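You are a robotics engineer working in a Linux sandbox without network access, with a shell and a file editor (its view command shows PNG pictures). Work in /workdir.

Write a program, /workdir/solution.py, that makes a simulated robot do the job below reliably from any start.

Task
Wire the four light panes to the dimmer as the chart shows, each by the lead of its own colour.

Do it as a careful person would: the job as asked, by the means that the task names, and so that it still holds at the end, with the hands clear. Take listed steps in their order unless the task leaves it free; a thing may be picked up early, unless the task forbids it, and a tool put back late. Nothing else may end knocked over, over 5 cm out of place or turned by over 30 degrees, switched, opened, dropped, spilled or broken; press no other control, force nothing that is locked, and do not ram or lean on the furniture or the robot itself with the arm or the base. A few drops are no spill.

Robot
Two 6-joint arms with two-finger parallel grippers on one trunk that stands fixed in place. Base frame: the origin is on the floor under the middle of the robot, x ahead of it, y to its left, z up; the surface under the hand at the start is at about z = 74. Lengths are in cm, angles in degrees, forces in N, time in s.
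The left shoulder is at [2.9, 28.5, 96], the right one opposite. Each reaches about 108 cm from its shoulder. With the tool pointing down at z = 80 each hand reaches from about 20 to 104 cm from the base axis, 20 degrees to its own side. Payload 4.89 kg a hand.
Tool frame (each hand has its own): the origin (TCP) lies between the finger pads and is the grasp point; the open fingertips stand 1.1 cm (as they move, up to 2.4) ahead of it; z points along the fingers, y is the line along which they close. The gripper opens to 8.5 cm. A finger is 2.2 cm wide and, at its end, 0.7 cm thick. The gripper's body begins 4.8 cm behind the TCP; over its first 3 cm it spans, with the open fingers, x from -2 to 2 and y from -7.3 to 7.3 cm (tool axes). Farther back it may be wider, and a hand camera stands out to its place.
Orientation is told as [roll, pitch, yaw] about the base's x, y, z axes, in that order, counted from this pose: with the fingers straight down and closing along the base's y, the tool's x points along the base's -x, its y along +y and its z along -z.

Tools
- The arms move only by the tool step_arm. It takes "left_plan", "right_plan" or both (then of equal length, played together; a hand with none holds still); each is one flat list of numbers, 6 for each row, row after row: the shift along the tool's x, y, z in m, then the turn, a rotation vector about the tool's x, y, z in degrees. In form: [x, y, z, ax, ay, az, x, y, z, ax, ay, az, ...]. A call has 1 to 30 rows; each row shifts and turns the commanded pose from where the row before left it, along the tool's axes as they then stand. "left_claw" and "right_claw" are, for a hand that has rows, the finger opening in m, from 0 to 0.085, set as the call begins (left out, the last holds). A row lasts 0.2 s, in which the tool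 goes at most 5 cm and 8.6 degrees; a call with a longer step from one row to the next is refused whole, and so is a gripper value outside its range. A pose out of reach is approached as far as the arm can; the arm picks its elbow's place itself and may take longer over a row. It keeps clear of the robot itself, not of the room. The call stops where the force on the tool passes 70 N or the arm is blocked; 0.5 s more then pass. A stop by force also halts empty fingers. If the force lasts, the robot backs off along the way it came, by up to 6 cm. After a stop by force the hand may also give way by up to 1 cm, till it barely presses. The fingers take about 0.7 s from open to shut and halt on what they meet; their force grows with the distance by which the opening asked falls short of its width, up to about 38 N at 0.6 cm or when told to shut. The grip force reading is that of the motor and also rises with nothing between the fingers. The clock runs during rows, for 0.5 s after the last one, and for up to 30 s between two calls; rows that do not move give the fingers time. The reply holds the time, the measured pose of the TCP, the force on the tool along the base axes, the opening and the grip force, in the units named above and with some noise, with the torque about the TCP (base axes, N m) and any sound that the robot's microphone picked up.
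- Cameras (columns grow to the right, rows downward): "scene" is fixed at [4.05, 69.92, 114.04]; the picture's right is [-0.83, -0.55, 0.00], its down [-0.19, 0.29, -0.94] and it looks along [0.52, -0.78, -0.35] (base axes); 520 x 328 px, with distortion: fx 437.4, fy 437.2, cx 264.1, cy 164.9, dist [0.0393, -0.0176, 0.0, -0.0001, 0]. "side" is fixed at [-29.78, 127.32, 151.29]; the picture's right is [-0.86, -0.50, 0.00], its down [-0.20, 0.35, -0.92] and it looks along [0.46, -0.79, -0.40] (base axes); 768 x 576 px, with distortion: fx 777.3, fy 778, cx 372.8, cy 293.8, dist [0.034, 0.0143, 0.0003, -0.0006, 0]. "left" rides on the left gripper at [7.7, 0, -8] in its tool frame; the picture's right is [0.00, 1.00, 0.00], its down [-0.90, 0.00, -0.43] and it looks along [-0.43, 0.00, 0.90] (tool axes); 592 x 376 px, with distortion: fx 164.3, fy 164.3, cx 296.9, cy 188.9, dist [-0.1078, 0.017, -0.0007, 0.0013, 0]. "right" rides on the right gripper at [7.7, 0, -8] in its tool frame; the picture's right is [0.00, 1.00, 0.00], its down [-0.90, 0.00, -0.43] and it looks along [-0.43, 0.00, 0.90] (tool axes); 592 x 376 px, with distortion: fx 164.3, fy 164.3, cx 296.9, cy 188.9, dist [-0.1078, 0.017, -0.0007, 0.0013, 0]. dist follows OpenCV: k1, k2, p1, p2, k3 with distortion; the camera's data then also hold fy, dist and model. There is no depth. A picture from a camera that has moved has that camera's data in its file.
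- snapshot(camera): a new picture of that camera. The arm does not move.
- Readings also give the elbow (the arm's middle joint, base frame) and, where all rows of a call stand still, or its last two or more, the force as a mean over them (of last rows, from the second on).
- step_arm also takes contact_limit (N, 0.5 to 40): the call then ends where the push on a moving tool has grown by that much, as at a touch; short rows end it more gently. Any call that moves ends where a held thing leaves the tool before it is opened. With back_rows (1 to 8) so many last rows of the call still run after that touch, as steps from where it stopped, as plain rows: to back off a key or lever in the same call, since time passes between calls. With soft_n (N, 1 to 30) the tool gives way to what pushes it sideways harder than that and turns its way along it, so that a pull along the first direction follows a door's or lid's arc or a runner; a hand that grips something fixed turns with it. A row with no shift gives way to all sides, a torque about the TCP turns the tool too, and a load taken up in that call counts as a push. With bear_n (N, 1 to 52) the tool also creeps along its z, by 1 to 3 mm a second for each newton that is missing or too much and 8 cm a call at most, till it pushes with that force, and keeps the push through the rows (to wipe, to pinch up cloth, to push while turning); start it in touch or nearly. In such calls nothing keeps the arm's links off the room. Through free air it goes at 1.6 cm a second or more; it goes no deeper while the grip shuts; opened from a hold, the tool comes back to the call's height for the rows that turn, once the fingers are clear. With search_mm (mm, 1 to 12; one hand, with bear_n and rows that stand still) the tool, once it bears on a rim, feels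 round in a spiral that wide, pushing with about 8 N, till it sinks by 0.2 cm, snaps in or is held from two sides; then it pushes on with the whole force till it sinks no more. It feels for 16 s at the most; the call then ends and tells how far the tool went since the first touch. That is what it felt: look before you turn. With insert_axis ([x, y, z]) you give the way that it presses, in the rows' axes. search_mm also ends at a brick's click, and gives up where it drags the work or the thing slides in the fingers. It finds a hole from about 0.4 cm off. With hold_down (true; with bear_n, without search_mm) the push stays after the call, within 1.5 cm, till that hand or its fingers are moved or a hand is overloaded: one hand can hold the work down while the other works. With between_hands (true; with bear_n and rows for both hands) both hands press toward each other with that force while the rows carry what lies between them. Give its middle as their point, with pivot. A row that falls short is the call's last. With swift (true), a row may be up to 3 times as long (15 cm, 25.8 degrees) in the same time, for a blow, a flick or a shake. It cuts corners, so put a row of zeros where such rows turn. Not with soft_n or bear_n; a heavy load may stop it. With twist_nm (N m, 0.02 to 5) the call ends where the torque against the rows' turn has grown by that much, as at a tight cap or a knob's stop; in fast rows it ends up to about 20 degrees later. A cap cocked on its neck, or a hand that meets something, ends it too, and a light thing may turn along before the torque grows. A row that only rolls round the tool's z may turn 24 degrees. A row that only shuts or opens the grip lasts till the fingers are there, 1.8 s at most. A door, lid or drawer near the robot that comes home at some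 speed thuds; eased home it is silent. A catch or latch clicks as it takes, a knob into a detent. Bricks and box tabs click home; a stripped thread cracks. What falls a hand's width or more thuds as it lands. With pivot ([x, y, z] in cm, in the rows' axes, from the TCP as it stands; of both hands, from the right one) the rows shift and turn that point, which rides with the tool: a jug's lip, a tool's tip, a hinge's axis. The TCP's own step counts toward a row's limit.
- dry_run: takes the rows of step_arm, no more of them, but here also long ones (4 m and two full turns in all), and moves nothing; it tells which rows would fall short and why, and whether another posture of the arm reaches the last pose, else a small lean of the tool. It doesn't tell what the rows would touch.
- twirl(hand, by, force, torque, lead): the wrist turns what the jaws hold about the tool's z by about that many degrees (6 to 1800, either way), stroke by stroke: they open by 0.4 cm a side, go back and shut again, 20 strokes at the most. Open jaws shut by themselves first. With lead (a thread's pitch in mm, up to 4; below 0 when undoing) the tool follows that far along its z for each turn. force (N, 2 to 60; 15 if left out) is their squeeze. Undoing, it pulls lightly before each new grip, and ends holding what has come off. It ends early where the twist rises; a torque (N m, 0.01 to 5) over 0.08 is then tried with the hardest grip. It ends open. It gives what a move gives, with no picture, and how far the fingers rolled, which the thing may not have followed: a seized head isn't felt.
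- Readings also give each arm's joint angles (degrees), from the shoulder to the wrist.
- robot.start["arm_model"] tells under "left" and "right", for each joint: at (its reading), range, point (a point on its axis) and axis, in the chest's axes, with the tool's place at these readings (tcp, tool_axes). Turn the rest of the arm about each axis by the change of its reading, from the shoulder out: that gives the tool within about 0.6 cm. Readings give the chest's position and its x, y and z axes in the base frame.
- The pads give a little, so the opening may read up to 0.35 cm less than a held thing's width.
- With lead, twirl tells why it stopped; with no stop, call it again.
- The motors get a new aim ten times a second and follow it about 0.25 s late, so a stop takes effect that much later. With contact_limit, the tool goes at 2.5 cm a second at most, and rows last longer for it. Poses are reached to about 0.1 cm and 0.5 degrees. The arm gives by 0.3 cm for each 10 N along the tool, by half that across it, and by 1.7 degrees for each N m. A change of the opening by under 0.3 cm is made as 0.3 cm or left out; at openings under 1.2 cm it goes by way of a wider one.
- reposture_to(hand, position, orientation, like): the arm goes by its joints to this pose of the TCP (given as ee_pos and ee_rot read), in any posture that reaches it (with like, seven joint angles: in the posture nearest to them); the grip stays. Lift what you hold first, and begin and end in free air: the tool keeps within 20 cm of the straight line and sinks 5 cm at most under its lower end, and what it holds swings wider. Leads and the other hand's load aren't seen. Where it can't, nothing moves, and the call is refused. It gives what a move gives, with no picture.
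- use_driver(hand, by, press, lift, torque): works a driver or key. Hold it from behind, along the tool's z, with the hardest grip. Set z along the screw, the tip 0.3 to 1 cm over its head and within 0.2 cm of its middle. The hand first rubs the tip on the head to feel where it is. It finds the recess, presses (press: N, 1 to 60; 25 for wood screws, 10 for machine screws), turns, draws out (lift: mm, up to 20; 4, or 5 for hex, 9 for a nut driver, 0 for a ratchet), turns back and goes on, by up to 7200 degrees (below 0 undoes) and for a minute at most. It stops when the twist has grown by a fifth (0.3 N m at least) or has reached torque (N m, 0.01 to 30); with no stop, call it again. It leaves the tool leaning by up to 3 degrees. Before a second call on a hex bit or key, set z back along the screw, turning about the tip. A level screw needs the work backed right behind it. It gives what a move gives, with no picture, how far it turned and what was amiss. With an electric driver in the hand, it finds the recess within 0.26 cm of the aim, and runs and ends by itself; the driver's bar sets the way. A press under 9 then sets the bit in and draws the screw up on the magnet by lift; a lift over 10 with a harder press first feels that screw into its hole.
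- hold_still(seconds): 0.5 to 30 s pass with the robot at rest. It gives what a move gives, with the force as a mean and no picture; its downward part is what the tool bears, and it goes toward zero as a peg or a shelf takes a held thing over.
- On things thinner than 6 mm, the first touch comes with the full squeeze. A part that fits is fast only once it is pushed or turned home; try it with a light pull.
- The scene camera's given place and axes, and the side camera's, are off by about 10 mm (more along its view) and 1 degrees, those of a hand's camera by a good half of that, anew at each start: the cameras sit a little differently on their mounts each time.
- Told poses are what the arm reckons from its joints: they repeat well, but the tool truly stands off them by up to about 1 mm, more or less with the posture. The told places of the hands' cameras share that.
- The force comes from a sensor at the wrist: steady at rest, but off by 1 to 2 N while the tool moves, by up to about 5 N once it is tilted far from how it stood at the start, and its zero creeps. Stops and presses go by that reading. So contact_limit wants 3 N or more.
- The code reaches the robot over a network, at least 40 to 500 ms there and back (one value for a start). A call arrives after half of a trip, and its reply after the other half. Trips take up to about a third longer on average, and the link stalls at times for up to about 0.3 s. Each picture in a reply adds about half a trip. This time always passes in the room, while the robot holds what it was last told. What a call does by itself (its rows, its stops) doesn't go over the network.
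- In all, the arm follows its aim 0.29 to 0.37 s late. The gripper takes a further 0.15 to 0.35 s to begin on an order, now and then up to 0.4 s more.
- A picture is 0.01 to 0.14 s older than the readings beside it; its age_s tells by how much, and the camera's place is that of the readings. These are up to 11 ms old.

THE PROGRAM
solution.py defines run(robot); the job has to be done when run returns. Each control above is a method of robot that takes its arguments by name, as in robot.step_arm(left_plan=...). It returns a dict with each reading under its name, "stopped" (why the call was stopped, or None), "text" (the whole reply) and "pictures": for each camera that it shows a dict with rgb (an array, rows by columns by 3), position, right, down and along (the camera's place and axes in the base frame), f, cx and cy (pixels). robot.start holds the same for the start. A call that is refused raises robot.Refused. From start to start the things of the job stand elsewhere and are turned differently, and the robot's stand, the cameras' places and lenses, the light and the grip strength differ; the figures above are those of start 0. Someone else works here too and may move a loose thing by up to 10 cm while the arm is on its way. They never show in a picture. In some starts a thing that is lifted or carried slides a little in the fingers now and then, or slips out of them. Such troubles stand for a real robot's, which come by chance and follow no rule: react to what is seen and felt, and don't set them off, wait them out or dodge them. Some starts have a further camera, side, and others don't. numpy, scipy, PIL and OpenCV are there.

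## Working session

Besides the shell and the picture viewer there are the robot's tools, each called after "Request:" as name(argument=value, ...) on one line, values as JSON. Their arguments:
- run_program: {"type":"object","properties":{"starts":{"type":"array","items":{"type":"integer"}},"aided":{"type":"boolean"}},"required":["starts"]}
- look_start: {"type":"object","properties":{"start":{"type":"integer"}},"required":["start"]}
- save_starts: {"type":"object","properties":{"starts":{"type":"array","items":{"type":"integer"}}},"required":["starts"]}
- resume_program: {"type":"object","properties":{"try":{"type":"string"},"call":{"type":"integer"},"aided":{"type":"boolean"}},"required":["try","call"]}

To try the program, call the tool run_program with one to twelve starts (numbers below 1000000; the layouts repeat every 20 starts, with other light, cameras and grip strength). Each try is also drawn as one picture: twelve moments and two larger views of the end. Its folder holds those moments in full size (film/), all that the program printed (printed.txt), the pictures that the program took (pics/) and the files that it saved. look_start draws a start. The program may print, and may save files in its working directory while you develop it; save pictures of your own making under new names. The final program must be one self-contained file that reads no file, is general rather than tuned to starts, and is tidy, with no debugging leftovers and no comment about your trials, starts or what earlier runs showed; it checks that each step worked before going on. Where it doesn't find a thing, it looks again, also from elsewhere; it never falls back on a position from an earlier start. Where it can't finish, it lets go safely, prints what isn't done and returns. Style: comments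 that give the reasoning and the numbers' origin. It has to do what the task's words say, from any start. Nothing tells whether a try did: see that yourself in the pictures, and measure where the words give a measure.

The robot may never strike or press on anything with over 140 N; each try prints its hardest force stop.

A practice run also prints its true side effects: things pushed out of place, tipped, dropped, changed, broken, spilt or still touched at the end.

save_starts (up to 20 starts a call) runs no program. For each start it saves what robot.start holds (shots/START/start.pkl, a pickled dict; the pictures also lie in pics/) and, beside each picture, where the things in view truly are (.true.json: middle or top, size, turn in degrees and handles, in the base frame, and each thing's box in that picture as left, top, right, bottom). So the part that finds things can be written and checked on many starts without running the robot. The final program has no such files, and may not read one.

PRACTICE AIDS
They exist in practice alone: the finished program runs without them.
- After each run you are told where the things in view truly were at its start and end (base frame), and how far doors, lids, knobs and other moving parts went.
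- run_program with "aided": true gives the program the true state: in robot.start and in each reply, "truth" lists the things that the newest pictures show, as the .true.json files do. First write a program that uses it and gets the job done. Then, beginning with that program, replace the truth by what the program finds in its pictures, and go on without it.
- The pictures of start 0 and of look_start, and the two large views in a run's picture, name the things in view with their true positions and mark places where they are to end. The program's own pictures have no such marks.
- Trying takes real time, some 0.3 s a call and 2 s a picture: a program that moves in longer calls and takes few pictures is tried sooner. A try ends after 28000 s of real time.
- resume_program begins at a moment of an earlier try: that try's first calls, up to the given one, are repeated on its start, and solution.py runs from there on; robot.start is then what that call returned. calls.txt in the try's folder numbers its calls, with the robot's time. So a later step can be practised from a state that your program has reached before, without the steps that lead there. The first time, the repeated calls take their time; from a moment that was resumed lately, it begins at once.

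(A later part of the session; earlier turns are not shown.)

```bash
cd /workdir && ls && ls src dev runs | head -100 && wc -l src/*.py && cat src/a_head.py src/e_arm.py src/f_rig.py
```

```text
__pycache__
dev
pics
runs
shots
solution.py
src
src_v1
start0
survey
dev:
base.py
cal.pkl
cam.py
ctx.sh
dbg.py
e1.py
e2.py
e3.py
lib.py
m_left0.png
m_left1.png
m_right0.png
m_right1.png
m_scene0.png
m_scene1.png
mk.sh
mont.py
ov.py
rp.py
summ.py
t.png
t1.py
t2.png
t2.py
t3.py
t4.py
t5.py
t6.py
t7.py
tile.py
v1.py
v2.py
v3.py
v4.py
v5.py
v6.py
x1.py
x2.py
x3.py

runs:
002_start0
003_start0
004_start0
005_start0
006_start0
006_start1
006_start10
006_start11
006_start2
006_start3
006_start4
006_start5
006_start6
006_start7
006_start8
006_start9
007_start12
007_start13
007_start14
007_start15
007_start16
007_start17
007_start18
007_start19
008_start0
009_start0
010_start0
011_start0
011_start1
011_start2
011_start3
012_start2
013_start0
014_start0

src:
a_head.py
b_view.py
c_rings.py
d_plugs.py
e_arm.py
f_rig.py
g_plan.py
h_job.py
   46 src/a_head.py
   84 src/b_view.py
  167 src/c_rings.py
  181 src/d_plugs.py
  124 src/e_arm.py
  113 src/f_rig.py
  131 src/g_plan.py
  429 src/h_job.py
 1275 total
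"""Wire four light panes to a dimmer with two arms.

The hand cameras find the socket rings and are calibrated on them; the chart
gives the order of the colours. Each plug is then picked off the table and
pushed into its socket by one hand while the other hand holds the box down.
Lengths are in cm, angles in degrees and forces in N, all in the base frame
unless said otherwise.
"""
import collections
import functools
import itertools

import cv2
import numpy as np
from scipy.optimize import least_squares
from scipy.spatial.transform import Rotation

HANDS = ("left", "right")
UP = np.array([0.0, 0.0, 1.0])

# The things of the job, measured on their pictures and by touch.
TABLE_Z = 74.0
SOCKET_HEIGHT = 4.27            # every socket's middle above the table
BOX_HEIGHT, BOX_DEPTH = 6.6, 9.0    # the dimmer, and the foot of a screen
UPRIGHT_HEIGHT, UPRIGHT_FROM = 19.8, 6.4    # a screen's frame: top, and its front behind the foot's
DIMMER_WIDTH, SCREEN_WIDTH = 19.6, 21.6
DIMMER_PITCH, SCREEN_PITCH = 4.6, 10.2      # from one socket to the next
PLUG_RADIUS, BODY_LENGTH, PIN_LENGTH, RELIEF_LENGTH = 0.55, 2.6, 1.4, 1.0

# Hue (degrees in the chroma plane, the table counting as white) and usual chroma of the four colours.
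COLOURS = {"red": (28.0, 0.30), "amber": (60.0, 0.28), "green": (167.0, 0.20), "blue": (-105.0, 0.30)}


def unit(degrees):
    """The level unit vector with this heading."""
    return np.array([np.cos(np.radians(degrees)), np.sin(np.radians(degrees)), 0.0])


def wrap(degrees):
    return (degrees + 180.0) % 360.0 - 180.0


def attitude(roll, pitch, yaw):
    """The tool's axes (columns) for an orientation as the robot tells it."""
    return Rotation.from_euler("xyz", [roll, pitch, yaw], degrees=True).as_matrix() @ np.diag([-1.0, 1.0, -1.0])


# ---------------------------------------------------------------- the arms and the room they need

FINGERTIP = 2.41        # how far the nearly shut fingers reach past the TCP, found by touching the table
TRAVEL_Z = TABLE_Z + 11.0           # the fingertips pass 2 cm over the boxes' feet, and 4 over seated plugs
OVER_SCREENS_Z = TABLE_Z + 25.0     # and here 3 cm over the screens' frames


class Pose:
    """A place of the TCP with its orientation as [roll, pitch, yaw]. The yaw may pass 180, which
    says which way round the wrist is wound."""

    def __init__(self, place, angles):
        self.place, self.angles = np.array(place, float), np.array(angles, float)
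        self.axes = attitude(*self.angles)

    def shifted(self, shift):
        return Pose(self.place + shift, self.angles)

    def at_height(self, z):
        return Pose([*self.place[:2], z], self.angles)

    def is_near(self, other, distance):
        return np.linalg.norm(other.place - self.place) < distance and np.abs(other.angles - self.angles).max() < 6

    def row_to(self, other):
        """The row of step_arm that leads to the other pose."""
        turn = Rotation.from_matrix(self.axes.T @ other.axes).as_rotvec(degrees=True)
        return (self.axes.T @ (other.place - self.place) / 100).tolist() + turn.tolist()

    def towards(self, other, step=4.0):
        """Even steps to the other pose, within a row's limits of 5 cm and 8.6 degrees."""
        shift, turn = other.place - self.place, other.angles - self.angles
        count = max(1, int(np.ceil(max(np.linalg.norm(shift) / step, np.abs(turn).sum() / 8.0))))
        return [Pose(self.place + shift * k / count, self.angles + turn * k / count) for k in range(1, count + 1)]


@functools.lru_cache(maxsize=None)
def hand_balls(opening):
    """Balls (x, y, z, radius; tool axes) that fill the hand, after its outline in the fixed cameras' pictures."""
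    balls = []
    for x, side in itertools.product((-1, 1), (-1, 1)):
        for back in (0.45, 1.3, 2.2, 3.2):      # the pads
            balls.append((0.7 * x, side * (opening / 2 + 0.3 + 0.15 * back), FINGERTIP - back, 0.45))
        for back, span, follows in ((4.5, 3.2, 1), (5.4, 4.3, 1), (6.6, 5.1, 0.7), (7.6, 5.9, 0.5),
                                    (8.6, 6.6, 0.2), (10.2, 5.8, 0)):       # outer links, at an opening of 2
            balls.append((0.55 * x, side * (span - 0.9 + follows * (opening - 2) / 2), FINGERTIP - back, 0.9))
        for back, follows in ((4.7, 1.0), (6.0, 0.7), (7.3, 0.4), (8.8, 0.1)):      # the broad inner links
            balls.append((1.3 * x, side * (1.4 + follows * opening / 2), FINGERTIP - back, 0.75))
    balls += [(*(1.9 * unit(angle)[:2]), -9.4, 2.1) for angle in range(0, 360, 45)]      # the round body
    balls += [(0.0, 0.0, z, 4.0) for z in (-12.0, -14.5, -17.0, -19.5)]
    balls += [(x, y, -9.5, 2.3) for x in (6.0, 8.4) for y in (-1.0, 1.0)]       # the camera
    balls += [(-4.3, y, z, 2.3) for y in (-1.2, 1.2) for z in (-9.3, -12.0)]      # the block opposite it
    return np.array(balls)


class Arm:
    """One arm's shape: a turning base, two long links in an upright plane, and an offset wrist."""

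    def __init__(self, hand, start):
        model = start["arm_model"][hand]
        in_base = np.array(start["chest position"]) + np.array(model["point"] + [model["tcp"]]) @ start["chest axes"]
        self.base, shoulder, _, elbow, wrist_1, wrist_2, _, tcp = in_base
        self.side = 1.0 if hand == "left" else -1.0
        across, tool_z = np.array(model["axis"][1]), np.array(model["tool_axes"][2])

        def in_plane(link):
            return np.linalg.norm(link - (link @ across) * across)

        self.upper, self.fore = in_plane(elbow - shoulder), in_plane(wrist_1 - elbow)
        self.offset = abs((wrist_2 - self.base) @ across)
        self.tool = (tcp - wrist_2) @ tool_z
        self.wrist = np.linalg.norm(tcp - self.tool * tool_z - wrist_2)

    def balls(self, pose, opening):
        """Balls that fill the hand, the wrist and the forearm at this pose; None if it is out of reach."""
        centre = pose.place - self.tool * pose.axes[:, 2]
        dx, dy, _ = centre - self.base
        if np.hypot(dx, dy) < self.offset + 6:
            return None
        heading = np.degrees(np.arctan2(dy, dx) + self.side * np.arcsin(self.offset / np.hypot(dx, dy)))
        ahead, across = unit(heading), unit(heading + 90)
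        link = np.cross(pose.axes[:, 2], across)
        link /= np.linalg.norm(link)
        wrist_2 = centre - self.wrist * link
        wrist_1 = wrist_2 + self.side * self.offset * across
        out, up = (wrist_1 - self.base) @ ahead, wrist_1[2] - self.base[2]
        span = np.hypot(out, up)
        # The last joint stops at 175 degrees. The yaw tells which of its turns is meant.
        roll = np.degrees(np.arctan2(np.cross(link, pose.axes[:, 0]) @ pose.axes[:, 2], -link @ pose.axes[:, 0]))
        roll += 360 * np.round((pose.angles[2] - heading - roll) / 360)
        if not 16 < span < self.upper + self.fore - 1.0 or abs(roll) > 171:
            return None
        rise = np.arctan2(up, out) + np.arccos((self.upper ** 2 + span ** 2 - self.fore ** 2) / (2 * self.upper * span))
        elbow = self.base + self.upper * (np.cos(rise) * ahead + np.sin(rise) * UP)
        hand = hand_balls(round(opening, 1)).copy()
        hand[:, :3] = pose.place + hand[:, :3] @ pose.axes.T
        housings = [centre, wrist_2, (wrist_1 + wrist_2) / 2, *np.linspace(wrist_1, elbow, 6)]
        return np.vstack([hand, np.column_stack([housings, np.full(len(housings), 5.5)])])


def room_to_boxes(balls, boxes):
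    """The least distance from these balls to the boxes, their plugs, and the chart and wall beyond them."""
    room = np.inf
    for box in boxes:
        # Blocks as (from, to) in: behind the front, to the left, above the table.
        blocks = [((0, -box.width / 2, -9), (BOX_DEPTH, box.width / 2, BOX_HEIGHT))]
        if box.is_dimmer:
            blocks += [((13, -32, -9), (60, 32, 36)), ((-90, -99, -9), (60, -62, 99))]
        else:
            blocks += [((UPRIGHT_FROM, -box.width / 2, -9), (BOX_DEPTH, box.width / 2, UPRIGHT_HEIGHT))]
        blocks += [((-BODY_LENGTH - RELIEF_LENGTH, box.offsets[index] - PLUG_RADIUS, SOCKET_HEIGHT - PLUG_RADIUS),
                    (0, box.offsets[index] + PLUG_RADIUS, SOCKET_HEIGHT + PLUG_RADIUS)) for index in box.plugged]
        local = (balls[:, :3] - box.at(0, 0, -SOCKET_HEIGHT)) @ np.array([unit(box.yaw), unit(box.yaw + 90), UP]).T
        for low, high in blocks:
            outside = np.linalg.norm(np.maximum(np.maximum(low - local, local - high), 0), axis=1)
            room = min(room, (outside - balls[:, 3]).min())
    return room


def room_between(balls, others):
    distances = np.linalg.norm(balls[:, None, :3] - others[None, :, :3], axis=-1)
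    return (distances - balls[:, None, 3] - others[None, :, 3]).min()


# ---------------------------------------------------------------- moving

class Trouble(Exception):
    """A step did not work."""


class Rig:
    """The robot, with what is known of the room that it has to keep clear of."""

    def __init__(self, robot):
        self.robot, self.reading = robot, robot.start
        self.arms = {hand: Arm(hand, robot.start) for hand in HANDS}
        self.cameras = {hand: Camera() for hand in HANDS}
        self.boxes = []
        self.popped = False     # whether a plug has been heard to leave its latch

    def pose(self, hand):
        roll, pitch, yaw = self.reading[hand + "_ee_rot"]
        joints = self.reading[hand + "_joint angles"]
        # The first and last joints make the yaw; the two arms are mirror images.
        yaw += 360 * round((self.arms[hand].side * (joints[-1] - joints[0]) - yaw) / 360)
        return Pose(self.reading[hand + "_ee_pos"], [roll, pitch, yaw])

    def gap(self, hand):
        return self.reading[hand + "_finger_gap"]

    def force(self, hand):
        return np.array(self.reading[hand + "_contact_force"])

    def heard(self, sound):
        return any(line.startswith("heard") and sound in line for line in self.reading["text"].splitlines())

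    def look(self, hand):
        return View(self.robot.snapshot(camera=hand)["pictures"][hand], self.cameras[hand])

    def move(self, routes, opening=None, step=4.0, rest=0, **options):
        """Take each hand named straight through its list of poses, then rest for some rows.
        Gives why the robot stopped early, or None."""
        paths = {}
        for hand, route in routes.items():
            paths[hand] = [self.pose(hand)]
            for pose in route:
                paths[hand] += paths[hand][-1].towards(pose, step)
        count = max(map(len, paths.values())) - 1 + rest
        for first in range(0, count, 30):
            orders = dict(options)
            parts = {hand: (path + path[-1:] * count)[first:min(first + 30, count) + 1] for hand, path in paths.items()}
            for hand, part in parts.items():
                orders[hand + "_plan"] = [value for a, b in zip(part, part[1:]) for value in a.row_to(b)]
                if opening is not None:
                    orders[hand + "_claw"] = opening / 100
            try:
                self.reading = self.robot.step_arm(**orders)
            except self.robot.Refused as refusal:
                raise Trouble(f"a move was refused: {refusal}") from refusal
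            self.popped |= self.heard("pop")
            if self.reading["stopped"]:
                return self.reading["stopped"]
            # A load bends the arm by up to 2 cm; more than that means that it could not follow.
            if not all(self.pose(hand).is_near(part[-1], 3.0) for hand, part in parts.items()):
                return "the arm fell short"
        return None

    def grip(self, hand, opening):
        # One row at rest lasts until the fingers are there.
        self.move({hand: []}, opening, rest=1)

    def settle(self, hand, pose):
        """A long move may miss by two millimetres, a short one by half a millimetre."""
        if np.linalg.norm(self.pose(hand).place - pose.place) > 0.1:
            self.move({hand: [pose]}, rest=1, contact_limit=8)

    def room(self, hand, pose, opening, other=None):
        """The room left round an arm at this pose, with the other arm's balls as given or as it stands."""
        balls = self.arms[hand].balls(pose, opening)
        if balls is None:
            return -np.inf
        if other is None:
            mate = other_hand(hand)
            other = self.arms[mate].balls(self.pose(mate), self.gap(mate))
        return min(room_to_boxes(balls, self.boxes), np.inf if other is None else room_between(balls, other) - 0.3)

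    def route(self, hand, goal, opening):
        """A way to the goal that stays above the leads and clear of the boxes and the other arm, or None."""
        start = self.pose(hand)
        opening = max(opening, self.gap(hand))
        needed = min(1.2, self.room(hand, start, opening), self.room(hand, goal, opening)) - 0.3
        if self.room(hand, goal, opening) < 0:
            return None
        for height, back in ((TRAVEL_Z, 0), (TRAVEL_Z, 7), (TRAVEL_Z + 6, 7), (OVER_SCREENS_Z, 0), (OVER_SCREENS_Z, 9),
                             (TRAVEL_Z, 16), (OVER_SCREENS_Z + 10, 12)):
            first, last = (pose.at_height(max(pose.place[2], height)) for pose in (start, goal))
            route = [first, first.shifted([-back, 0, 0]), last.shifted([-back, 0, 0]), last, goal]
            route = [b for a, b in zip([start] + route, route) if np.linalg.norm(b.place - a.place) > 0.01 or b is goal]
            steps = (pose for a, b in zip([start] + route, route) for pose in a.towards(b, 2.0))
            if all(self.room(hand, pose, opening) >= needed for pose in steps):
                return route
        return None

    def travel(self, hand, goal, opening=None, **options):
        """Go to the goal by a free way and come to rest there."""
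        route = self.route(hand, goal, opening or 0.0)
        if route is None:
            raise Trouble(f"the {hand} hand has no free way")
        stopped = self.move({hand: route}, opening, rest=1, **options)
        if stopped or not self.pose(hand).is_near(goal, 1.0):
            raise Trouble(f"the {hand} hand did not arrive: {stopped}")


def other_hand(hand):
    return HANDS[1 - HANDS.index(hand)]
```

```bash
cd /workdir && cat src/g_plan.py
```

```text
# ---------------------------------------------------------------- choosing grasps and holds

GRASP_Z = TABLE_Z + FINGERTIP + 0.06    # the fingertips just clear the table
GRASP_BACK = 0.25       # the TCP behind the body's middle: the pads then end 0.45 cm short of its front
OPENING = 2.2           # 0.55 cm of play on each side of a plug, and little room for a cord to get between
PLUG_DROP = GRASP_Z - TABLE_Z - PLUG_RADIUS     # a held plug's axis below the TCP
PIN_REACH = GRASP_BACK + BODY_LENGTH / 2 + PIN_LENGTH       # its pin's tip ahead of the TCP
HOLD_FORCE = 45.0       # a box slides at about 7 N and a plug latches at 16; this makes the box stand about 30


class Grasp:
    """A way to take a plug. With a `socket`, (box, index), it holds the plug squarely, fit for going in
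    there; without one it only serves to move the plug. `gaps` bound what the shut fingers should read."""

    def __init__(self, plug, hand, pose, opening=OPENING, gaps=(0.95, 1.2), socket=None):
        self.plug, self.hand, self.pose, self.opening, self.gaps, self.socket = plug, hand, pose, opening, gaps, socket
        self.tips = pose.place + FINGERTIP * pose.axes[:, 2]

    def is_like(self, other):
        return np.linalg.norm(self.tips - other.tips) < 0.7 and abs(wrap(2 * (self.pose.angles - other.pose.angles)[2])) < 30


def room_for_grasp(arm, boxes, pose, opening):
    """The least room while the hand comes straight down to this pose."""
    rooms = []
    for z in (TRAVEL_Z, TABLE_Z + 8, TABLE_Z + 5, pose.place[2]):
        balls = arm.balls(pose.at_height(z), opening)
        rooms.append(-np.inf if balls is None else room_to_boxes(balls, boxes))
    return min(rooms)


def square_grasp(arms, boxes, plug, socket):
    """The grasp from straight above with the pin pointing away from the camera, or None."""
    hand = plugging_hand(*socket)
    place = plug.middle - GRASP_BACK * unit(plug.heading)
    # The wrist cannot reach a gap of 18 degrees, but the shutting pads turn a plug by half of that.
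    for skew, turns in itertools.product((0, 5, -5, 10, -10), (0, 360, -360)):
        pose = Pose([*place[:2], GRASP_Z], [0, 0, wrap(plug.heading) + skew + turns])
        if room_for_grasp(arms[hand], boxes, pose, OPENING) > 0.3:
            return Grasp(plug, hand, pose, socket=socket)
    return None


def rough_grasp(arms, boxes, cords, plug, tried):
    """The best way to move a plug that lies close to a box, among cords or out of its hand's reach:
    askew, leaning, over the cords beside it, or by its own cord. Gives (cost, grasp), or None."""
    on_body = itertools.product((0.0, 1.0, -1.1), (0, 25, -25, 45, -45, 90), (0.0, 0.3))
    on_cord = itertools.product((3.5,), (0, 30, -30), (0.0,))
    choices = []
    for (back, skew, lift), pitch in itertools.product([*on_body, *on_cord], (0, 20, -20)):
        by_cord = back > BODY_LENGTH
        if (pitch and (lift or by_cord)) or (back and abs(skew) > 30):
            continue
        opening = OPENING + 3.6 * np.sin(np.radians(skew)) ** 2 * (not by_cord)
        gaps = (0.1, 0.65) if by_cord else (3.5, 5.3) if skew == 90 else (0.9, 1.25 + abs(skew) / 25)
        tips = plug.middle - back * unit(plug.heading)
        tips[2] = GRASP_Z - FINGERTIP + lift + 1.1 * abs(np.sin(np.radians(pitch)))     # a leaning pad's corner is lower
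        low, high = cords.under(tips, plug.heading + skew, 1.3, opening / 2 + 0.8)
        # Lifted by a cord's thickness the fingertips pass over the cords on the table, and still reach below the axis.
        cost = high + low * (0.2 if lift else 1.0) + lift + abs(skew) / 100 + abs(pitch) / 40 + 0.15 * abs(back)
        for hand, flip, turns in itertools.product(HANDS, (0, 180), (0, 360, -360)):
            pose = Pose(tips, [0, pitch, wrap(plug.heading + skew + flip) + turns])
            grasp = Grasp(plug, hand, pose.shifted(-FINGERTIP * pose.axes[:, 2]), opening, gaps)
            choices.append((cost + abs(pose.angles[2]) / 1000 + 1.5 * sum(map(grasp.is_like, tried)), grasp))
    best = (np.inf, None)
    for cost, grasp in sorted(choices, key=lambda choice: choice[0]):
        if cost < best[0]:
            room = room_for_grasp(arms[grasp.hand], boxes, grasp.pose, grasp.opening)
            if room > 0.2:
                best = min(best, (cost + max(0.0, 1.0 - room), grasp), key=lambda choice: choice[0])
    return best if best[1] else None


def plugging_hand(box, index):
    """The hand on the socket's side of the box, so that the arms do not cross when the other holds it."""
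    return "left" if box.offsets[index] > 0 else "right"


def plugging_pose(box, index, depth, roll=0.0):
    """The TCP's pose with the held plug's pin this deep in the socket. The plug is round, so the hand may roll."""
    tip = Pose(box.at(depth, box.offsets[index]), [roll, 0, box.yaw])
    return tip.shifted(tip.axes @ [PIN_REACH, 0.0, -PLUG_DROP])


def viewing_pose(target, angles, distance, sight=24.0, aside=0.0):
    """The pose from which the hand's camera sees the target at this distance, `sight` degrees off the
    tool's z. The camera sits at [7.7, 0, -8] in the tool's axes; the fingers hide all from 32 degrees on."""
    pose, sight = Pose(target, angles), np.radians(sight)
    return pose.shifted(pose.axes @ (distance * np.array([np.sin(sight), 0, -np.cos(sight)]) - [7.7, -aside, -8]))


def best_hold(arms, boxes, box, index, hand):
    """How the other hand is to hold the box down while `hand` plugs this socket: its pose, with the
    shut fingertips on the box's top, and the roll of the plugging hand. None if there is no room."""
    arm, holder = arms[hand], arms[other_hand(hand)]
    swept = {}
    for roll in arm.side * np.array([0.0, -12.0, -22.0, 10.0]):
        balls = [arm.balls(plugging_pose(box, index, depth, roll).shifted(rise * UP), OPENING)
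                 for depth, rise in ((PIN_LENGTH, 0), (PIN_LENGTH, 2.5), (PIN_LENGTH, 4.8), (-2.0, 2.5))]
        if all(b is not None and room_to_boxes(b, boxes) > 0.1 for b in balls):
            swept[roll] = np.vstack(balls)
    corners = np.array(list(itertools.product((0, BOX_DEPTH), (-box.width / 2, box.width / 2))))
    choices = []
    for behind, lever in itertools.product((2.5, 4.5, 6.5) if box.is_dimmer else (2.5,), np.arange(4.0, 15.1, 1.2)):
        spot = np.array([behind, box.offsets[index] - arm.side * lever])
        # The box turns about the fingertips when the push's moment passes that of the friction at its
        # corners: 0.55 of their load, which is their share of the hold and of about 12 N of weight.
        load = 3 + HOLD_FORCE * np.prod(1 - np.abs(corners - spot) / [BOX_DEPTH, box.width], axis=1)
        stands = 0.55 * load @ np.linalg.norm(corners - spot, axis=1) / lever
        if abs(spot[1]) < box.width / 2 - 1.6:
            for lean, tip_back, turn, roll in itertools.product((0, 12, 24), (-24, -12, 0, 12, 24), (0, 30, -30, 60, -60), swept):
                awkward = np.hypot(lean, tip_back) / 5 + abs(turn) / 30 + abs(roll) / 5
                choices.append((awkward - min(stands, 30), *spot, lean, tip_back, turn, roll))
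    best = (0.5, None)
    for _, behind, left, lean, tip_back, turn, roll in sorted(choices):
        leaning = Rotation.from_euler("ZXY", [box.yaw, arm.side * lean, -tip_back], degrees=True)
        pose = Pose(box.at(behind, left, BOX_HEIGHT - SOCKET_HEIGHT),
                    (leaning * Rotation.from_euler("z", turn, degrees=True)).as_euler("xyz", degrees=True))
        pose = pose.shifted(-FINGERTIP * pose.axes[:, 2])
        balls = holder.balls(pose, 0.0)
        # The pads themselves are meant to touch, so the room to the boxes is judged a little higher up.
        room = -np.inf if balls is None else room_to_boxes(balls + [0, 0, 1.8, 0], boxes)
        if room > best[0]:
            room = min(room, room_between(balls, swept[roll]) - 0.3)
        if room > best[0]:
            best = (room, (pose, roll))
            if room > 1.1:
                break
    return best[1]
```

```bash
cd /workdir && cat src/h_job.py
```

```text
# ---------------------------------------------------------------- the job

FEW_CORDS = 1.2     # less cord than this (cm) under the fingers is only blur from nearby

# Where the pin is tried (left, up). The hole takes it from 0.2 cm off, so steps of 0.27 leave no gaps;
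# up and down come first, as that is how a plug shifts between the pads.
PROBES = [(0, 0), (0, 0.27), (0, -0.27), (0, 0.54), (0.23, 0.14), (-0.23, -0.14), (-0.23, 0.14), (0.23, -0.14), (0, -0.54)]

# From where the table is pictured (x, distance from the middle, height); the later ones when a plug is not found.
OVERVIEWS = [(47, 14, 24), (38, 9, 22), (50, 26, 28), (55, 9, 28), (38, 26, 26)]


class Job(Rig):
    def __init__(self, robot):
        super().__init__(robot)
        self.wanted = []        # (box, socket index, colour) for all eight sockets
        self.doubtful = []      # (box, socket index) where a plug sits that may not be latched
        self.views = []         # the latest pictures: two of the boxes' fronts, then two from above
        self.held = None        # the grasp, while a plug is in a hand
        self.holder = None      # the hand that presses on a box
        self.tried = []         # the grasps made so far, so that a failed one is not simply repeated
        self.setbacks = collections.Counter()       # failed steps, by the lead's colour

    # ---- looking

    def station(self, hand, x, y, z, pitch):
        """A pose on this hand's side of the dimmer (before that is found: of the robot's middle)."""
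        middle = self.boxes[0].middle[1] if self.boxes else 0.0
        return Pose([x, middle + self.arms[hand].side * y, TABLE_Z + z], [0, pitch, 0])

    def look_with_both(self, x, y, z, pitch=0):
        """Both hands go to like places on their own sides and take a picture."""
        goals = {hand: self.station(hand, x, y, z, pitch) for hand in HANDS}
        # The hand that is farther over to the other side makes way first.
        for hand in sorted(HANDS, key=lambda hand: self.arms[hand].side * (self.pose(hand).place - goals[hand].place)[1]):
            self.travel(hand, goals[hand], 8.5)
        return [self.look(hand) for hand in HANDS]

    def park(self, hand):
        """Out to its own side and up, where the other arm can work under it."""
        self.travel(hand, self.station(hand, 36, 36, 40, 0))

    def survey(self):
        """Find the boxes, calibrate both cameras on their rings, and read the chart."""
        self.move({hand: [self.pose(hand).at_height(max(self.pose(hand).place[2], OVER_SCREENS_Z + 3))] for hand in HANDS})
        self.look_with_both(44, 14, 28)     # a camera's first picture tells it the table's colour
        for x, y in ((41, 14), (36, 20), (44, 14), (32, 14)):
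            self.boxes = []
            views = self.look_with_both(x, y, 17, -40)
            self.boxes = find_boxes(views) or []
            if self.boxes and self.calibrate(views):
                break
        else:
            raise Trouble("the dimmer and the screens were not found")
        for hand, x, y, z in (("left", 46, 14, 32), ("right", 46, 14, 32), ("left", 52, 0, 36), ("right", 38, 0, 40)):
            self.park(other_hand(hand))
            self.travel(hand, self.station(hand, x, y, z, -70))
            order = read_chart(self.look(hand), self.boxes[0])
            if order:
                break
        else:
            raise Trouble("the chart could not be read")
        self.wanted = [(self.boxes[0], index, colour) for index, colour in enumerate(order)]
        self.wanted += [(box, index, colour) for box in self.boxes[1:] for index, colour in enumerate(box.kinds)]

    def calibrate(self, views):
        """A camera's told mount is off by up to a centimetre. The rings stand still, so seeing them with
        the hand turned several ways shows that error. Tells whether the pictures then agree."""
        for hand in HANDS:
            self.park(other_hand(hand))
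            for pitch, turn, distance, sight in ((-40, 0, 18, 30), (-40, -35, 20, 30), (-40, 35, 20, 30),
                                                 (-58, 0, 20, 22), (-15, 0, 19, 35)):
                pose = viewing_pose(self.boxes[0].middle, [0, pitch, turn * self.arms[hand].side], distance, sight)
                if self.room(hand, pose, 8.5) > 1.0:
                    self.travel(hand, pose, 8.5)
                    views = views + [self.look(hand)]
        mounts = [camera.mount for camera in self.cameras.values()]
        for reach in (2.0, 0.6):    # first within the uncalibrated error, short of the next ring; then close by
            sightings = sight_rings(views, self.boxes, reach)
            if len(sightings) < 24:
                return False
            misses = adjust(sightings, self.boxes, mounts)
        seen = {(box, index) for _, box, index, _ in sightings}
        return len(seen) == 8 and np.percentile(misses, 80) < 1.0

    def follow_box(self, box, views):
        """Bring a box's pose up to date, as it may have been moved. Tells whether it was seen."""
        score, found = max((search_box(view, box.kinds, box.plugged, box.middle) for view in views),
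                           key=lambda result: result[0])
        if score > CLEAR_BOX and (np.linalg.norm(found.middle - box.middle) > 1.5 or abs(found.yaw - box.yaw) > 12):
            box.middle, box.yaw = found.middle, found.yaw
        sightings = sight_rings(views, [box], 1.5)
        if sightings:
            adjust(sightings, [box], yaw_doubt=3.0)
        return bool(sightings) or (len(box.plugged) == len(box.kinds) and score > CLEAR_BOX)

    def look_over(self, overview):
        """Picture the boxes and the table, and check what is in each socket."""
        self.views = self.look_with_both(self.boxes[0].middle[0] - 16, 14, 17, -40)
        for box in self.boxes:
            self.follow_box(box, self.views)
        self.views += self.look_with_both(*overview)
        for box, index, colour in self.wanted:
            views = [view for view in self.views if view.shows(view.project(box.at(-2.0, box.offsets[index])))]
            present = bool(views) and plug_in_socket(views, box, index, colour)
            if present and index not in box.plugged and not self.ring_shows(box, index):
                box.plugged[index] = colour
                self.doubtful.append((box, index))
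            elif index in box.plugged and not present and self.ring_shows(box, index):
                del box.plugged[index]
                self.popped = False
        if self.popped:     # a plug has left its latch but not its socket, and which one cannot be seen
            self.doubtful = [(box, index) for box, index, _ in self.wanted if index in box.plugged]
            self.popped = False
        self.doubtful = [(box, index) for box, index in self.doubtful if index in box.plugged]

    def ring_shows(self, box, index):
        return any(match_ring(view, box.kinds[index], box.socket(index), box.yaw, 1.0) is not None for view in self.views)

    # ---- choosing

    def open_sockets(self, colour=None):
        return [(box, index) for box, index, wanted in self.wanted if index not in box.plugged and colour in (None, wanted)]

    def pairings(self, colour, least_score):
        """The loose plugs of this colour, each with its socket. A lead lies as a U; its left end has to
        go to the socket on the left, or the cord gets a loop and is then barely long enough."""
        sockets = self.open_sockets(colour)
        plugs = loose_plugs(self.views[2:], colour, self.boxes) if sockets else []
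        plugs = [plug for plug in plugs if plug.score > least_score][:len(sockets)]
        if len(plugs) == 2:
            left = unit(plugs[0].heading + 90) + unit(plugs[1].heading + 90)
            plugs.sort(key=lambda plug: plug.middle @ left)
            sockets.sort(key=lambda socket: socket[0].socket(socket[1])[1])
        return zip(plugs, sockets)

    def choose(self, least_score):
        """The next grasp, or None if no plug is seen that can be taken."""
        choices = []
        for colour in COLOURS:
            for plug, socket in self.pairings(colour, least_score):
                cords = Cords(self.views, self.boxes, plug, plug.middle, 7.0)
                # Plugs near the boxes go first, before seated leads come to lie over them; so does one that has
                # just been laid free. Those among cords wait, and so does a lead that has given trouble.
                laid_free = any(last.plug.colour == colour and not last.socket for last in self.tried[-1:])
                rank = 3 * self.setbacks[colour] - plug.middle[0] / 2
                square, in_the_way = square_grasp(self.arms, self.boxes, plug, socket), 0.0
                if square is not None:
                    in_the_way = max(cords.under(plug.middle + 0.2 * unit(plug.heading), plug.heading, 1.7, OPENING / 2 + 0.7))
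                    in_the_way += 1.5 * sum(map(square.is_like, self.tried))
                    choices.append((rank + 6 * in_the_way - 10 * laid_free, square))
                if square is None or in_the_way > FEW_CORDS:
                    rough = rough_grasp(self.arms, self.boxes, cords, plug, self.tried)
                    if rough is not None:
                        choices.append((rank + 3 * rough[0] + (0 if square is None else 6 * FEW_CORDS), rough[1]))
        return min(choices, key=lambda choice: choice[0])[1] if choices else None

    def free_spots(self, grasp):
        """Poses in which to lay the held plug down, the best first: near the hand, on bare table well clear of
        the boxes, within the lead's length, and turned so that the plug can then be taken squarely."""
        here, colour = self.pose(grasp.hand), grasp.plug.colour
        cords = Cords(self.views, self.boxes, grasp.plug, here.place, 22.0)
        seated = [box.socket(index) for box, index, wanted in self.wanted if wanted == colour and index in box.plugged]
        choices = []
        for dx, dy, turn in itertools.product(np.arange(-18, 19, 2.0), np.arange(-18, 19, 2.0), (0, 40, -40, 80, -80)):
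            turned = here.angles[2] + turn - grasp.pose.angles[2]
            plug = Plug(colour, grasp.plug.middle + (here.place - grasp.pose.place + [dx, dy, 0]) * [1, 1, 0],
                        grasp.plug.heading + turned, 1.0)
            clear = min((box.middle - plug.middle) @ unit(box.yaw) for box in self.boxes
                        if box.is_dimmer or abs((plug.middle - box.middle) @ unit(box.yaw + 90)) < box.width / 2 + 7)
            if clear > 10 and plug.middle[0] > 27 and abs(plug.middle[1] - self.boxes[0].middle[1]) < 30 \
                    and all(np.linalg.norm(plug.middle - socket) < 38 for socket in seated):
                to_hand = Rotation.from_euler("z", turned, degrees=True).apply(grasp.pose.place - grasp.plug.middle)
                cost = np.hypot(dx, dy) / 8 + abs(turn) / 40 + max(cords.under(plug.middle, plug.heading, 4.0, 3.5)) / 2
                choices.append((cost, plug, Pose(plug.middle + to_hand, grasp.pose.angles + [0, 0, turned])))
        for _, plug, pose in sorted(choices, key=lambda choice: choice[0]):
            if room_for_grasp(self.arms[grasp.hand], self.boxes, pose, grasp.opening) > 0.5 \
                    and all(square_grasp(self.arms, self.boxes, plug, socket) for socket in self.open_sockets(colour)):
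                yield pose

    # ---- handling a plug

    def take(self, grasp):
        """Look at the plug again on the way down, as it may have been moved, and shut the fingers on it."""
        hand = grasp.hand
        self.tried.append(grasp)
        self.park(other_hand(hand))
        self.travel(hand, grasp.pose.shifted(8.5 * UP), grasp.opening)
        grasp = self.aim(grasp)
        if grasp.socket:
            self.move({hand: [grasp.pose.shifted(4 * UP)]}, rest=1, contact_limit=6)
            grasp = self.aim(grasp)
        above = grasp.pose.shifted(0.8 * UP)
        if self.move({hand: [above]}, rest=1, contact_limit=6):
            raise Trouble("something is in the way of the fingers")
        self.settle(hand, above)
        self.move({hand: [grasp.pose]}, step=0.2, contact_limit=4)
        if not self.pose(hand).is_near(grasp.pose, 0.45):
            raise Trouble("the fingers did not get down to the plug")
        self.shut_on(grasp)

    def aim(self, grasp):
        """The grasp again, from a new picture of its plug."""
        view, old = self.look(grasp.hand), grasp.plug
        plug = fit_plug(view, old.colour, old.middle, old.heading + np.arange(-12, 12.1, 1.5), 0.8, 0.05)
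        if plug.score < 0.65:
            raise Trouble("the plug is not where it was")
        if not grasp.socket:
            return Grasp(plug, grasp.hand, grasp.pose.shifted(plug.middle - old.middle), grasp.opening, grasp.gaps)
        again = square_grasp(self.arms, self.boxes, plug, grasp.socket)
        if again is None or abs(again.pose.angles[2] - grasp.pose.angles[2]) > 45:
            raise Trouble("the plug cannot be taken squarely after all")
        return again

    def shut_on(self, grasp):
        """Shut the fingers, and open them again if they meet nothing, or a cord along with the plug."""
        self.grip(grasp.hand, 0.0)
        gap = self.gap(grasp.hand)
        if not grasp.gaps[0] < gap < grasp.gaps[1]:
            self.grip(grasp.hand, grasp.opening)
            raise Trouble(f"the fingers shut to {gap} cm, which is not the plug's width")
        self.held = grasp

    def carry(self, hand, goal):
        """Travel with a plug, and stop if its cord pulls: 10 N would draw the other end out of its socket.
        Tilting the hand by itself changes the force reading, by up to 5 N for 45 degrees."""
        tilt = np.linalg.norm((goal.angles - self.pose(hand).angles)[:2])
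        self.travel(hand, goal, contact_limit=6.5 + tilt / 10)
        if self.gap(hand) < self.held.gaps[0] / 2:
            raise Trouble("the plug slipped out")

    def put_down(self):
        """Lay the held plug on a free spot, failing that where it came from, and lift the hand away."""
        grasp, hand = self.held, self.held.hand
        for spot in [*itertools.islice(self.free_spots(grasp), 1), grasp.pose]:
            if self.gap(hand) > grasp.gaps[0] / 2:
                try:
                    self.carry(hand, spot.shifted(1.2 * UP))
                except Trouble:
                    continue
                self.move({hand: [spot.shifted(0.1 * UP)]}, step=0.2, contact_limit=4)
                break
        else:
            # If the cord lets the hand go neither way, the plug is let down right here.
            below = self.pose(hand).at_height(grasp.pose.place[2] + 0.3)
            if self.gap(hand) > grasp.gaps[0] / 2 and self.room(hand, below, grasp.opening) > 0:
                self.move({hand: [below]}, contact_limit=6)
        self.held = None
        self.grip(hand, max(grasp.opening, self.gap(hand) + 1.0))
        self.move({hand: [self.pose(hand).shifted(4 * UP)]})

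    # ---- plugging in

    def face_socket(self, box, index, distance):
        """Pictures of the socket by the hand that holds the plug, one after the other. The hand tips forward,
        which brings the box out from behind the fingers, and stands aside, or the cord would hide the ring."""
        hand = self.held.hand
        for aside in self.arms[hand].side * np.array([2.5, -2.5, 6.0]):
            for pitch, turn in itertools.product((-30, -20, -42), (0, 25, -25)):
                pose = viewing_pose(box.socket(index), [0, pitch, box.yaw + turn], distance, aside=aside)
                if self.room(hand, pose, OPENING) > 0.8 and self.route(hand, pose, 0.0):
                    self.carry(hand, pose)
                    yield self.look(hand)
                    break

    def hold_box(self, box, index):
        """The other hand presses the box onto the table with its shut fingertips, and leaves the push on.
        Gives the roll that keeps the plugging hand clear of it."""
        hand = plugging_hand(box, index)
        hold = best_hold(self.arms, self.boxes, box, index, hand)
        if hold is None:
            raise Trouble("there is no room to hold the box")
        holder, (pose, roll) = other_hand(hand), hold
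        self.travel(holder, pose.at_height(max(pose.place[2] + 3, TRAVEL_Z)), 0.0)
        self.holder = holder
        if self.move({holder: [pose.shifted(0.8 * UP)]}, contact_limit=6) \
                or not self.move({holder: [pose.shifted(-0.6 * UP)]}, step=0.2, contact_limit=4):
            raise Trouble("the box's top is not where it was expected")
        self.move({holder: []}, rest=5, bear_n=HOLD_FORCE, hold_down=True, insert_axis=(-pose.axes[2]).tolist())
        if self.force(holder)[2] < 0.7 * HOLD_FORCE:
            raise Trouble("the hold did not build up")
        return roll

    def release_box(self):
        holder, self.holder = self.holder, None
        self.move({holder: [self.pose(holder).shifted(4.5 * UP)]}, step=1.5)

    def depth(self, box):
        """How deep the held plug's pin is behind the box's front."""
        pose = self.pose(self.held.hand)
        return (pose.place + pose.axes @ [-PIN_REACH, 0.0, PLUG_DROP] - box.middle) @ unit(box.yaw)

    def find_hole(self, box, index, roll):
        """Feel for the socket with the held plug's pin, and leave the pin part way in."""
        hand = self.held.hand
        self.carry(hand, plugging_pose(box, index, -0.8, roll))
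        for left, up in PROBES:
            ready = plugging_pose(box, index, -0.5, roll).shifted(left * unit(box.yaw + 90) + up * UP)
            self.move({hand: [ready]}, step=0.5, contact_limit=12)
            self.settle(hand, ready)
            # A pin slides in with up to 7 N; on the box's front the push rises at once.
            self.move({hand: [ready.shifted(1.5 * unit(box.yaw))]}, step=0.12, contact_limit=11)
            if self.gap(hand) < self.held.gaps[0] / 2:
                raise Trouble("the plug slipped out")
            if self.depth(box) > 0.45:
                return
            self.move({hand: [ready]}, step=0.5)
        raise Trouble("the pin did not find the socket")

    def push_home(self, box, index):
        """Push the plug on until its latch is heard, then let go with both hands. It latches at about 15 N and
        a held box may slip from 20 N on, so the push grows in small steps. Tells whether the first push did it."""
        hand, inward = self.held.hand, unit(box.yaw)
        for limit in (19.0, 26.0):
            while not self.heard("snap") and -self.force(hand) @ inward < limit and self.depth(box) < PIN_LENGTH + 0.6:
                if self.move({hand: [self.pose(hand).shifted(0.17 * inward)]}, step=0.09):
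                    break
            if self.heard("snap"):
                break
            # Drawing back frees a pin that binds. It also unlatches one that was home, so that its snap can be heard.
            self.move({hand: [self.pose(hand).shifted((-1.2 if limit < 20 else -3.0) * inward)]}, step=0.2)
            self.popped = False
        else:
            box.plugged.pop(index, None)
            raise Trouble("the plug did not latch")
        box.plugged[index], self.held = self.held.plug.colour, None
        self.grip(hand, OPENING)
        self.move({hand: [self.pose(hand).shifted(-2.5 * self.pose(hand).axes[:, 2])]}, step=1.0)
        self.release_box()
        self.move({hand: [self.pose(hand).shifted(2.3 * UP - 3 * inward)]})
        return limit < 20

    def plug_in(self, box, index):
        """Bring the held plug to its socket, have the other hand hold the box, and plug it in."""
        # With the camera 26 cm off, the hand is still clear of a box that has been moved 10 cm towards it.
        if not any(self.follow_box(box, [view]) for view in self.face_socket(box, index, 26.0)):
            raise Trouble("the socket is not in view")
        roll = self.hold_box(box, index)
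        # Only now does the box stand as it will for the push.
        for view in self.face_socket(box, index, 19.5):
            sightings = sight_rings([view], [box], 1.2)
            if any(seen == index for _, _, seen, _ in sightings):
                adjust(sightings, [box], yaw_doubt=1.5)
                break
        self.find_hole(box, index, roll)
        self.push_home(box, index)

    def press_again(self, box, index):
        """Take a plug where it sits in its socket, and latch it. Tells whether it had been loose."""
        hand, colour = plugging_hand(box, index), box.plugged.pop(index)
        self.park(hand)
        roll = self.hold_box(box, index)
        # The pads stay 1.1 cm farther back than usual, in case the plug stands out by its whole pin.
        pose = plugging_pose(box, index, PIN_LENGTH - 1.1, roll)
        self.travel(hand, pose.shifted(-3 * pose.axes[:, 2]), OPENING)
        if self.move({hand: [pose]}, step=0.5, contact_limit=6):
            raise Trouble("something is in the way of the fingers")
        below = box.at(-12.0, box.offsets[index], PLUG_RADIUS - SOCKET_HEIGHT)      # where to lay it if it has to come out
        self.shut_on(Grasp(Plug(colour, below, box.yaw, 1.0), hand, Pose([*below[:2], GRASP_Z], [0, 0, box.yaw])))
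        return self.push_home(box, index)

    # ---- the whole

    def let_go(self):
        """Free the box and lay down the plug, whichever is in hand."""
        if self.holder:
            self.release_box()
        if self.held:
            self.park(other_hand(self.held.hand))
            self.put_down()

    def wire(self):
        """Look, do the next thing, and look again, until every plug is seen in its socket."""
        misses = 0      # looks in a row that showed no plug to take
        for _ in range(60):
            colour = None
            try:
                self.let_go()
                self.look_over(OVERVIEWS[misses % len(OVERVIEWS)])
                if self.doubtful:
                    if self.press_again(*self.doubtful.pop(0)):
                        self.doubtful.clear()
                    continue
                if not self.open_sockets():
                    return
                # A plug that is partly hidden fits its outline less well.
                grasp = self.choose(CLEAR_PLUG if misses < len(OVERVIEWS) else 0.65)
                misses = 0 if grasp else misses + 1
                if grasp is None:
                    raise Trouble("no plug was found that can be taken")
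                colour = grasp.plug.colour
                self.take(grasp)
                if grasp.socket:
                    self.plug_in(*grasp.socket)
            except Trouble:
                self.setbacks[colour] += 1
                if sum(self.setbacks.values()) > 12:
                    raise
        raise Trouble("the leads could not be laid free")

    def stand_clear(self):
        """Let go of everything and take both hands up and away, as far as that can be done safely."""
        hands = sorted(HANDS, key=lambda hand: self.arms[hand].side * self.pose(hand).place[1])
        for step in [self.let_go] + [functools.partial(self.park, hand) for hand in hands]:
            try:
                step()
            except Trouble as trouble:
                print("While standing clear:", trouble)

    def report(self):
        undone = [f"the {colour} lead in " + (f"dimmer socket {index + 1}" if box.is_dimmer else "its pane's socket")
                  for box, index, colour in self.wanted if index not in box.plugged or (box, index) in self.doubtful]
        if not self.wanted:
            print("Not done: nothing has been wired.")
        else:
            print("Not done: " + "; ".join(undone) + "." if undone else "All four panes are wired as the chart shows.")


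def run(robot):
    job = Job(robot)
    try:
        job.survey()
        job.wire()
    except Trouble as trouble:
        print("Giving up:", trouble)
    job.stand_clear()
    job.report()
```

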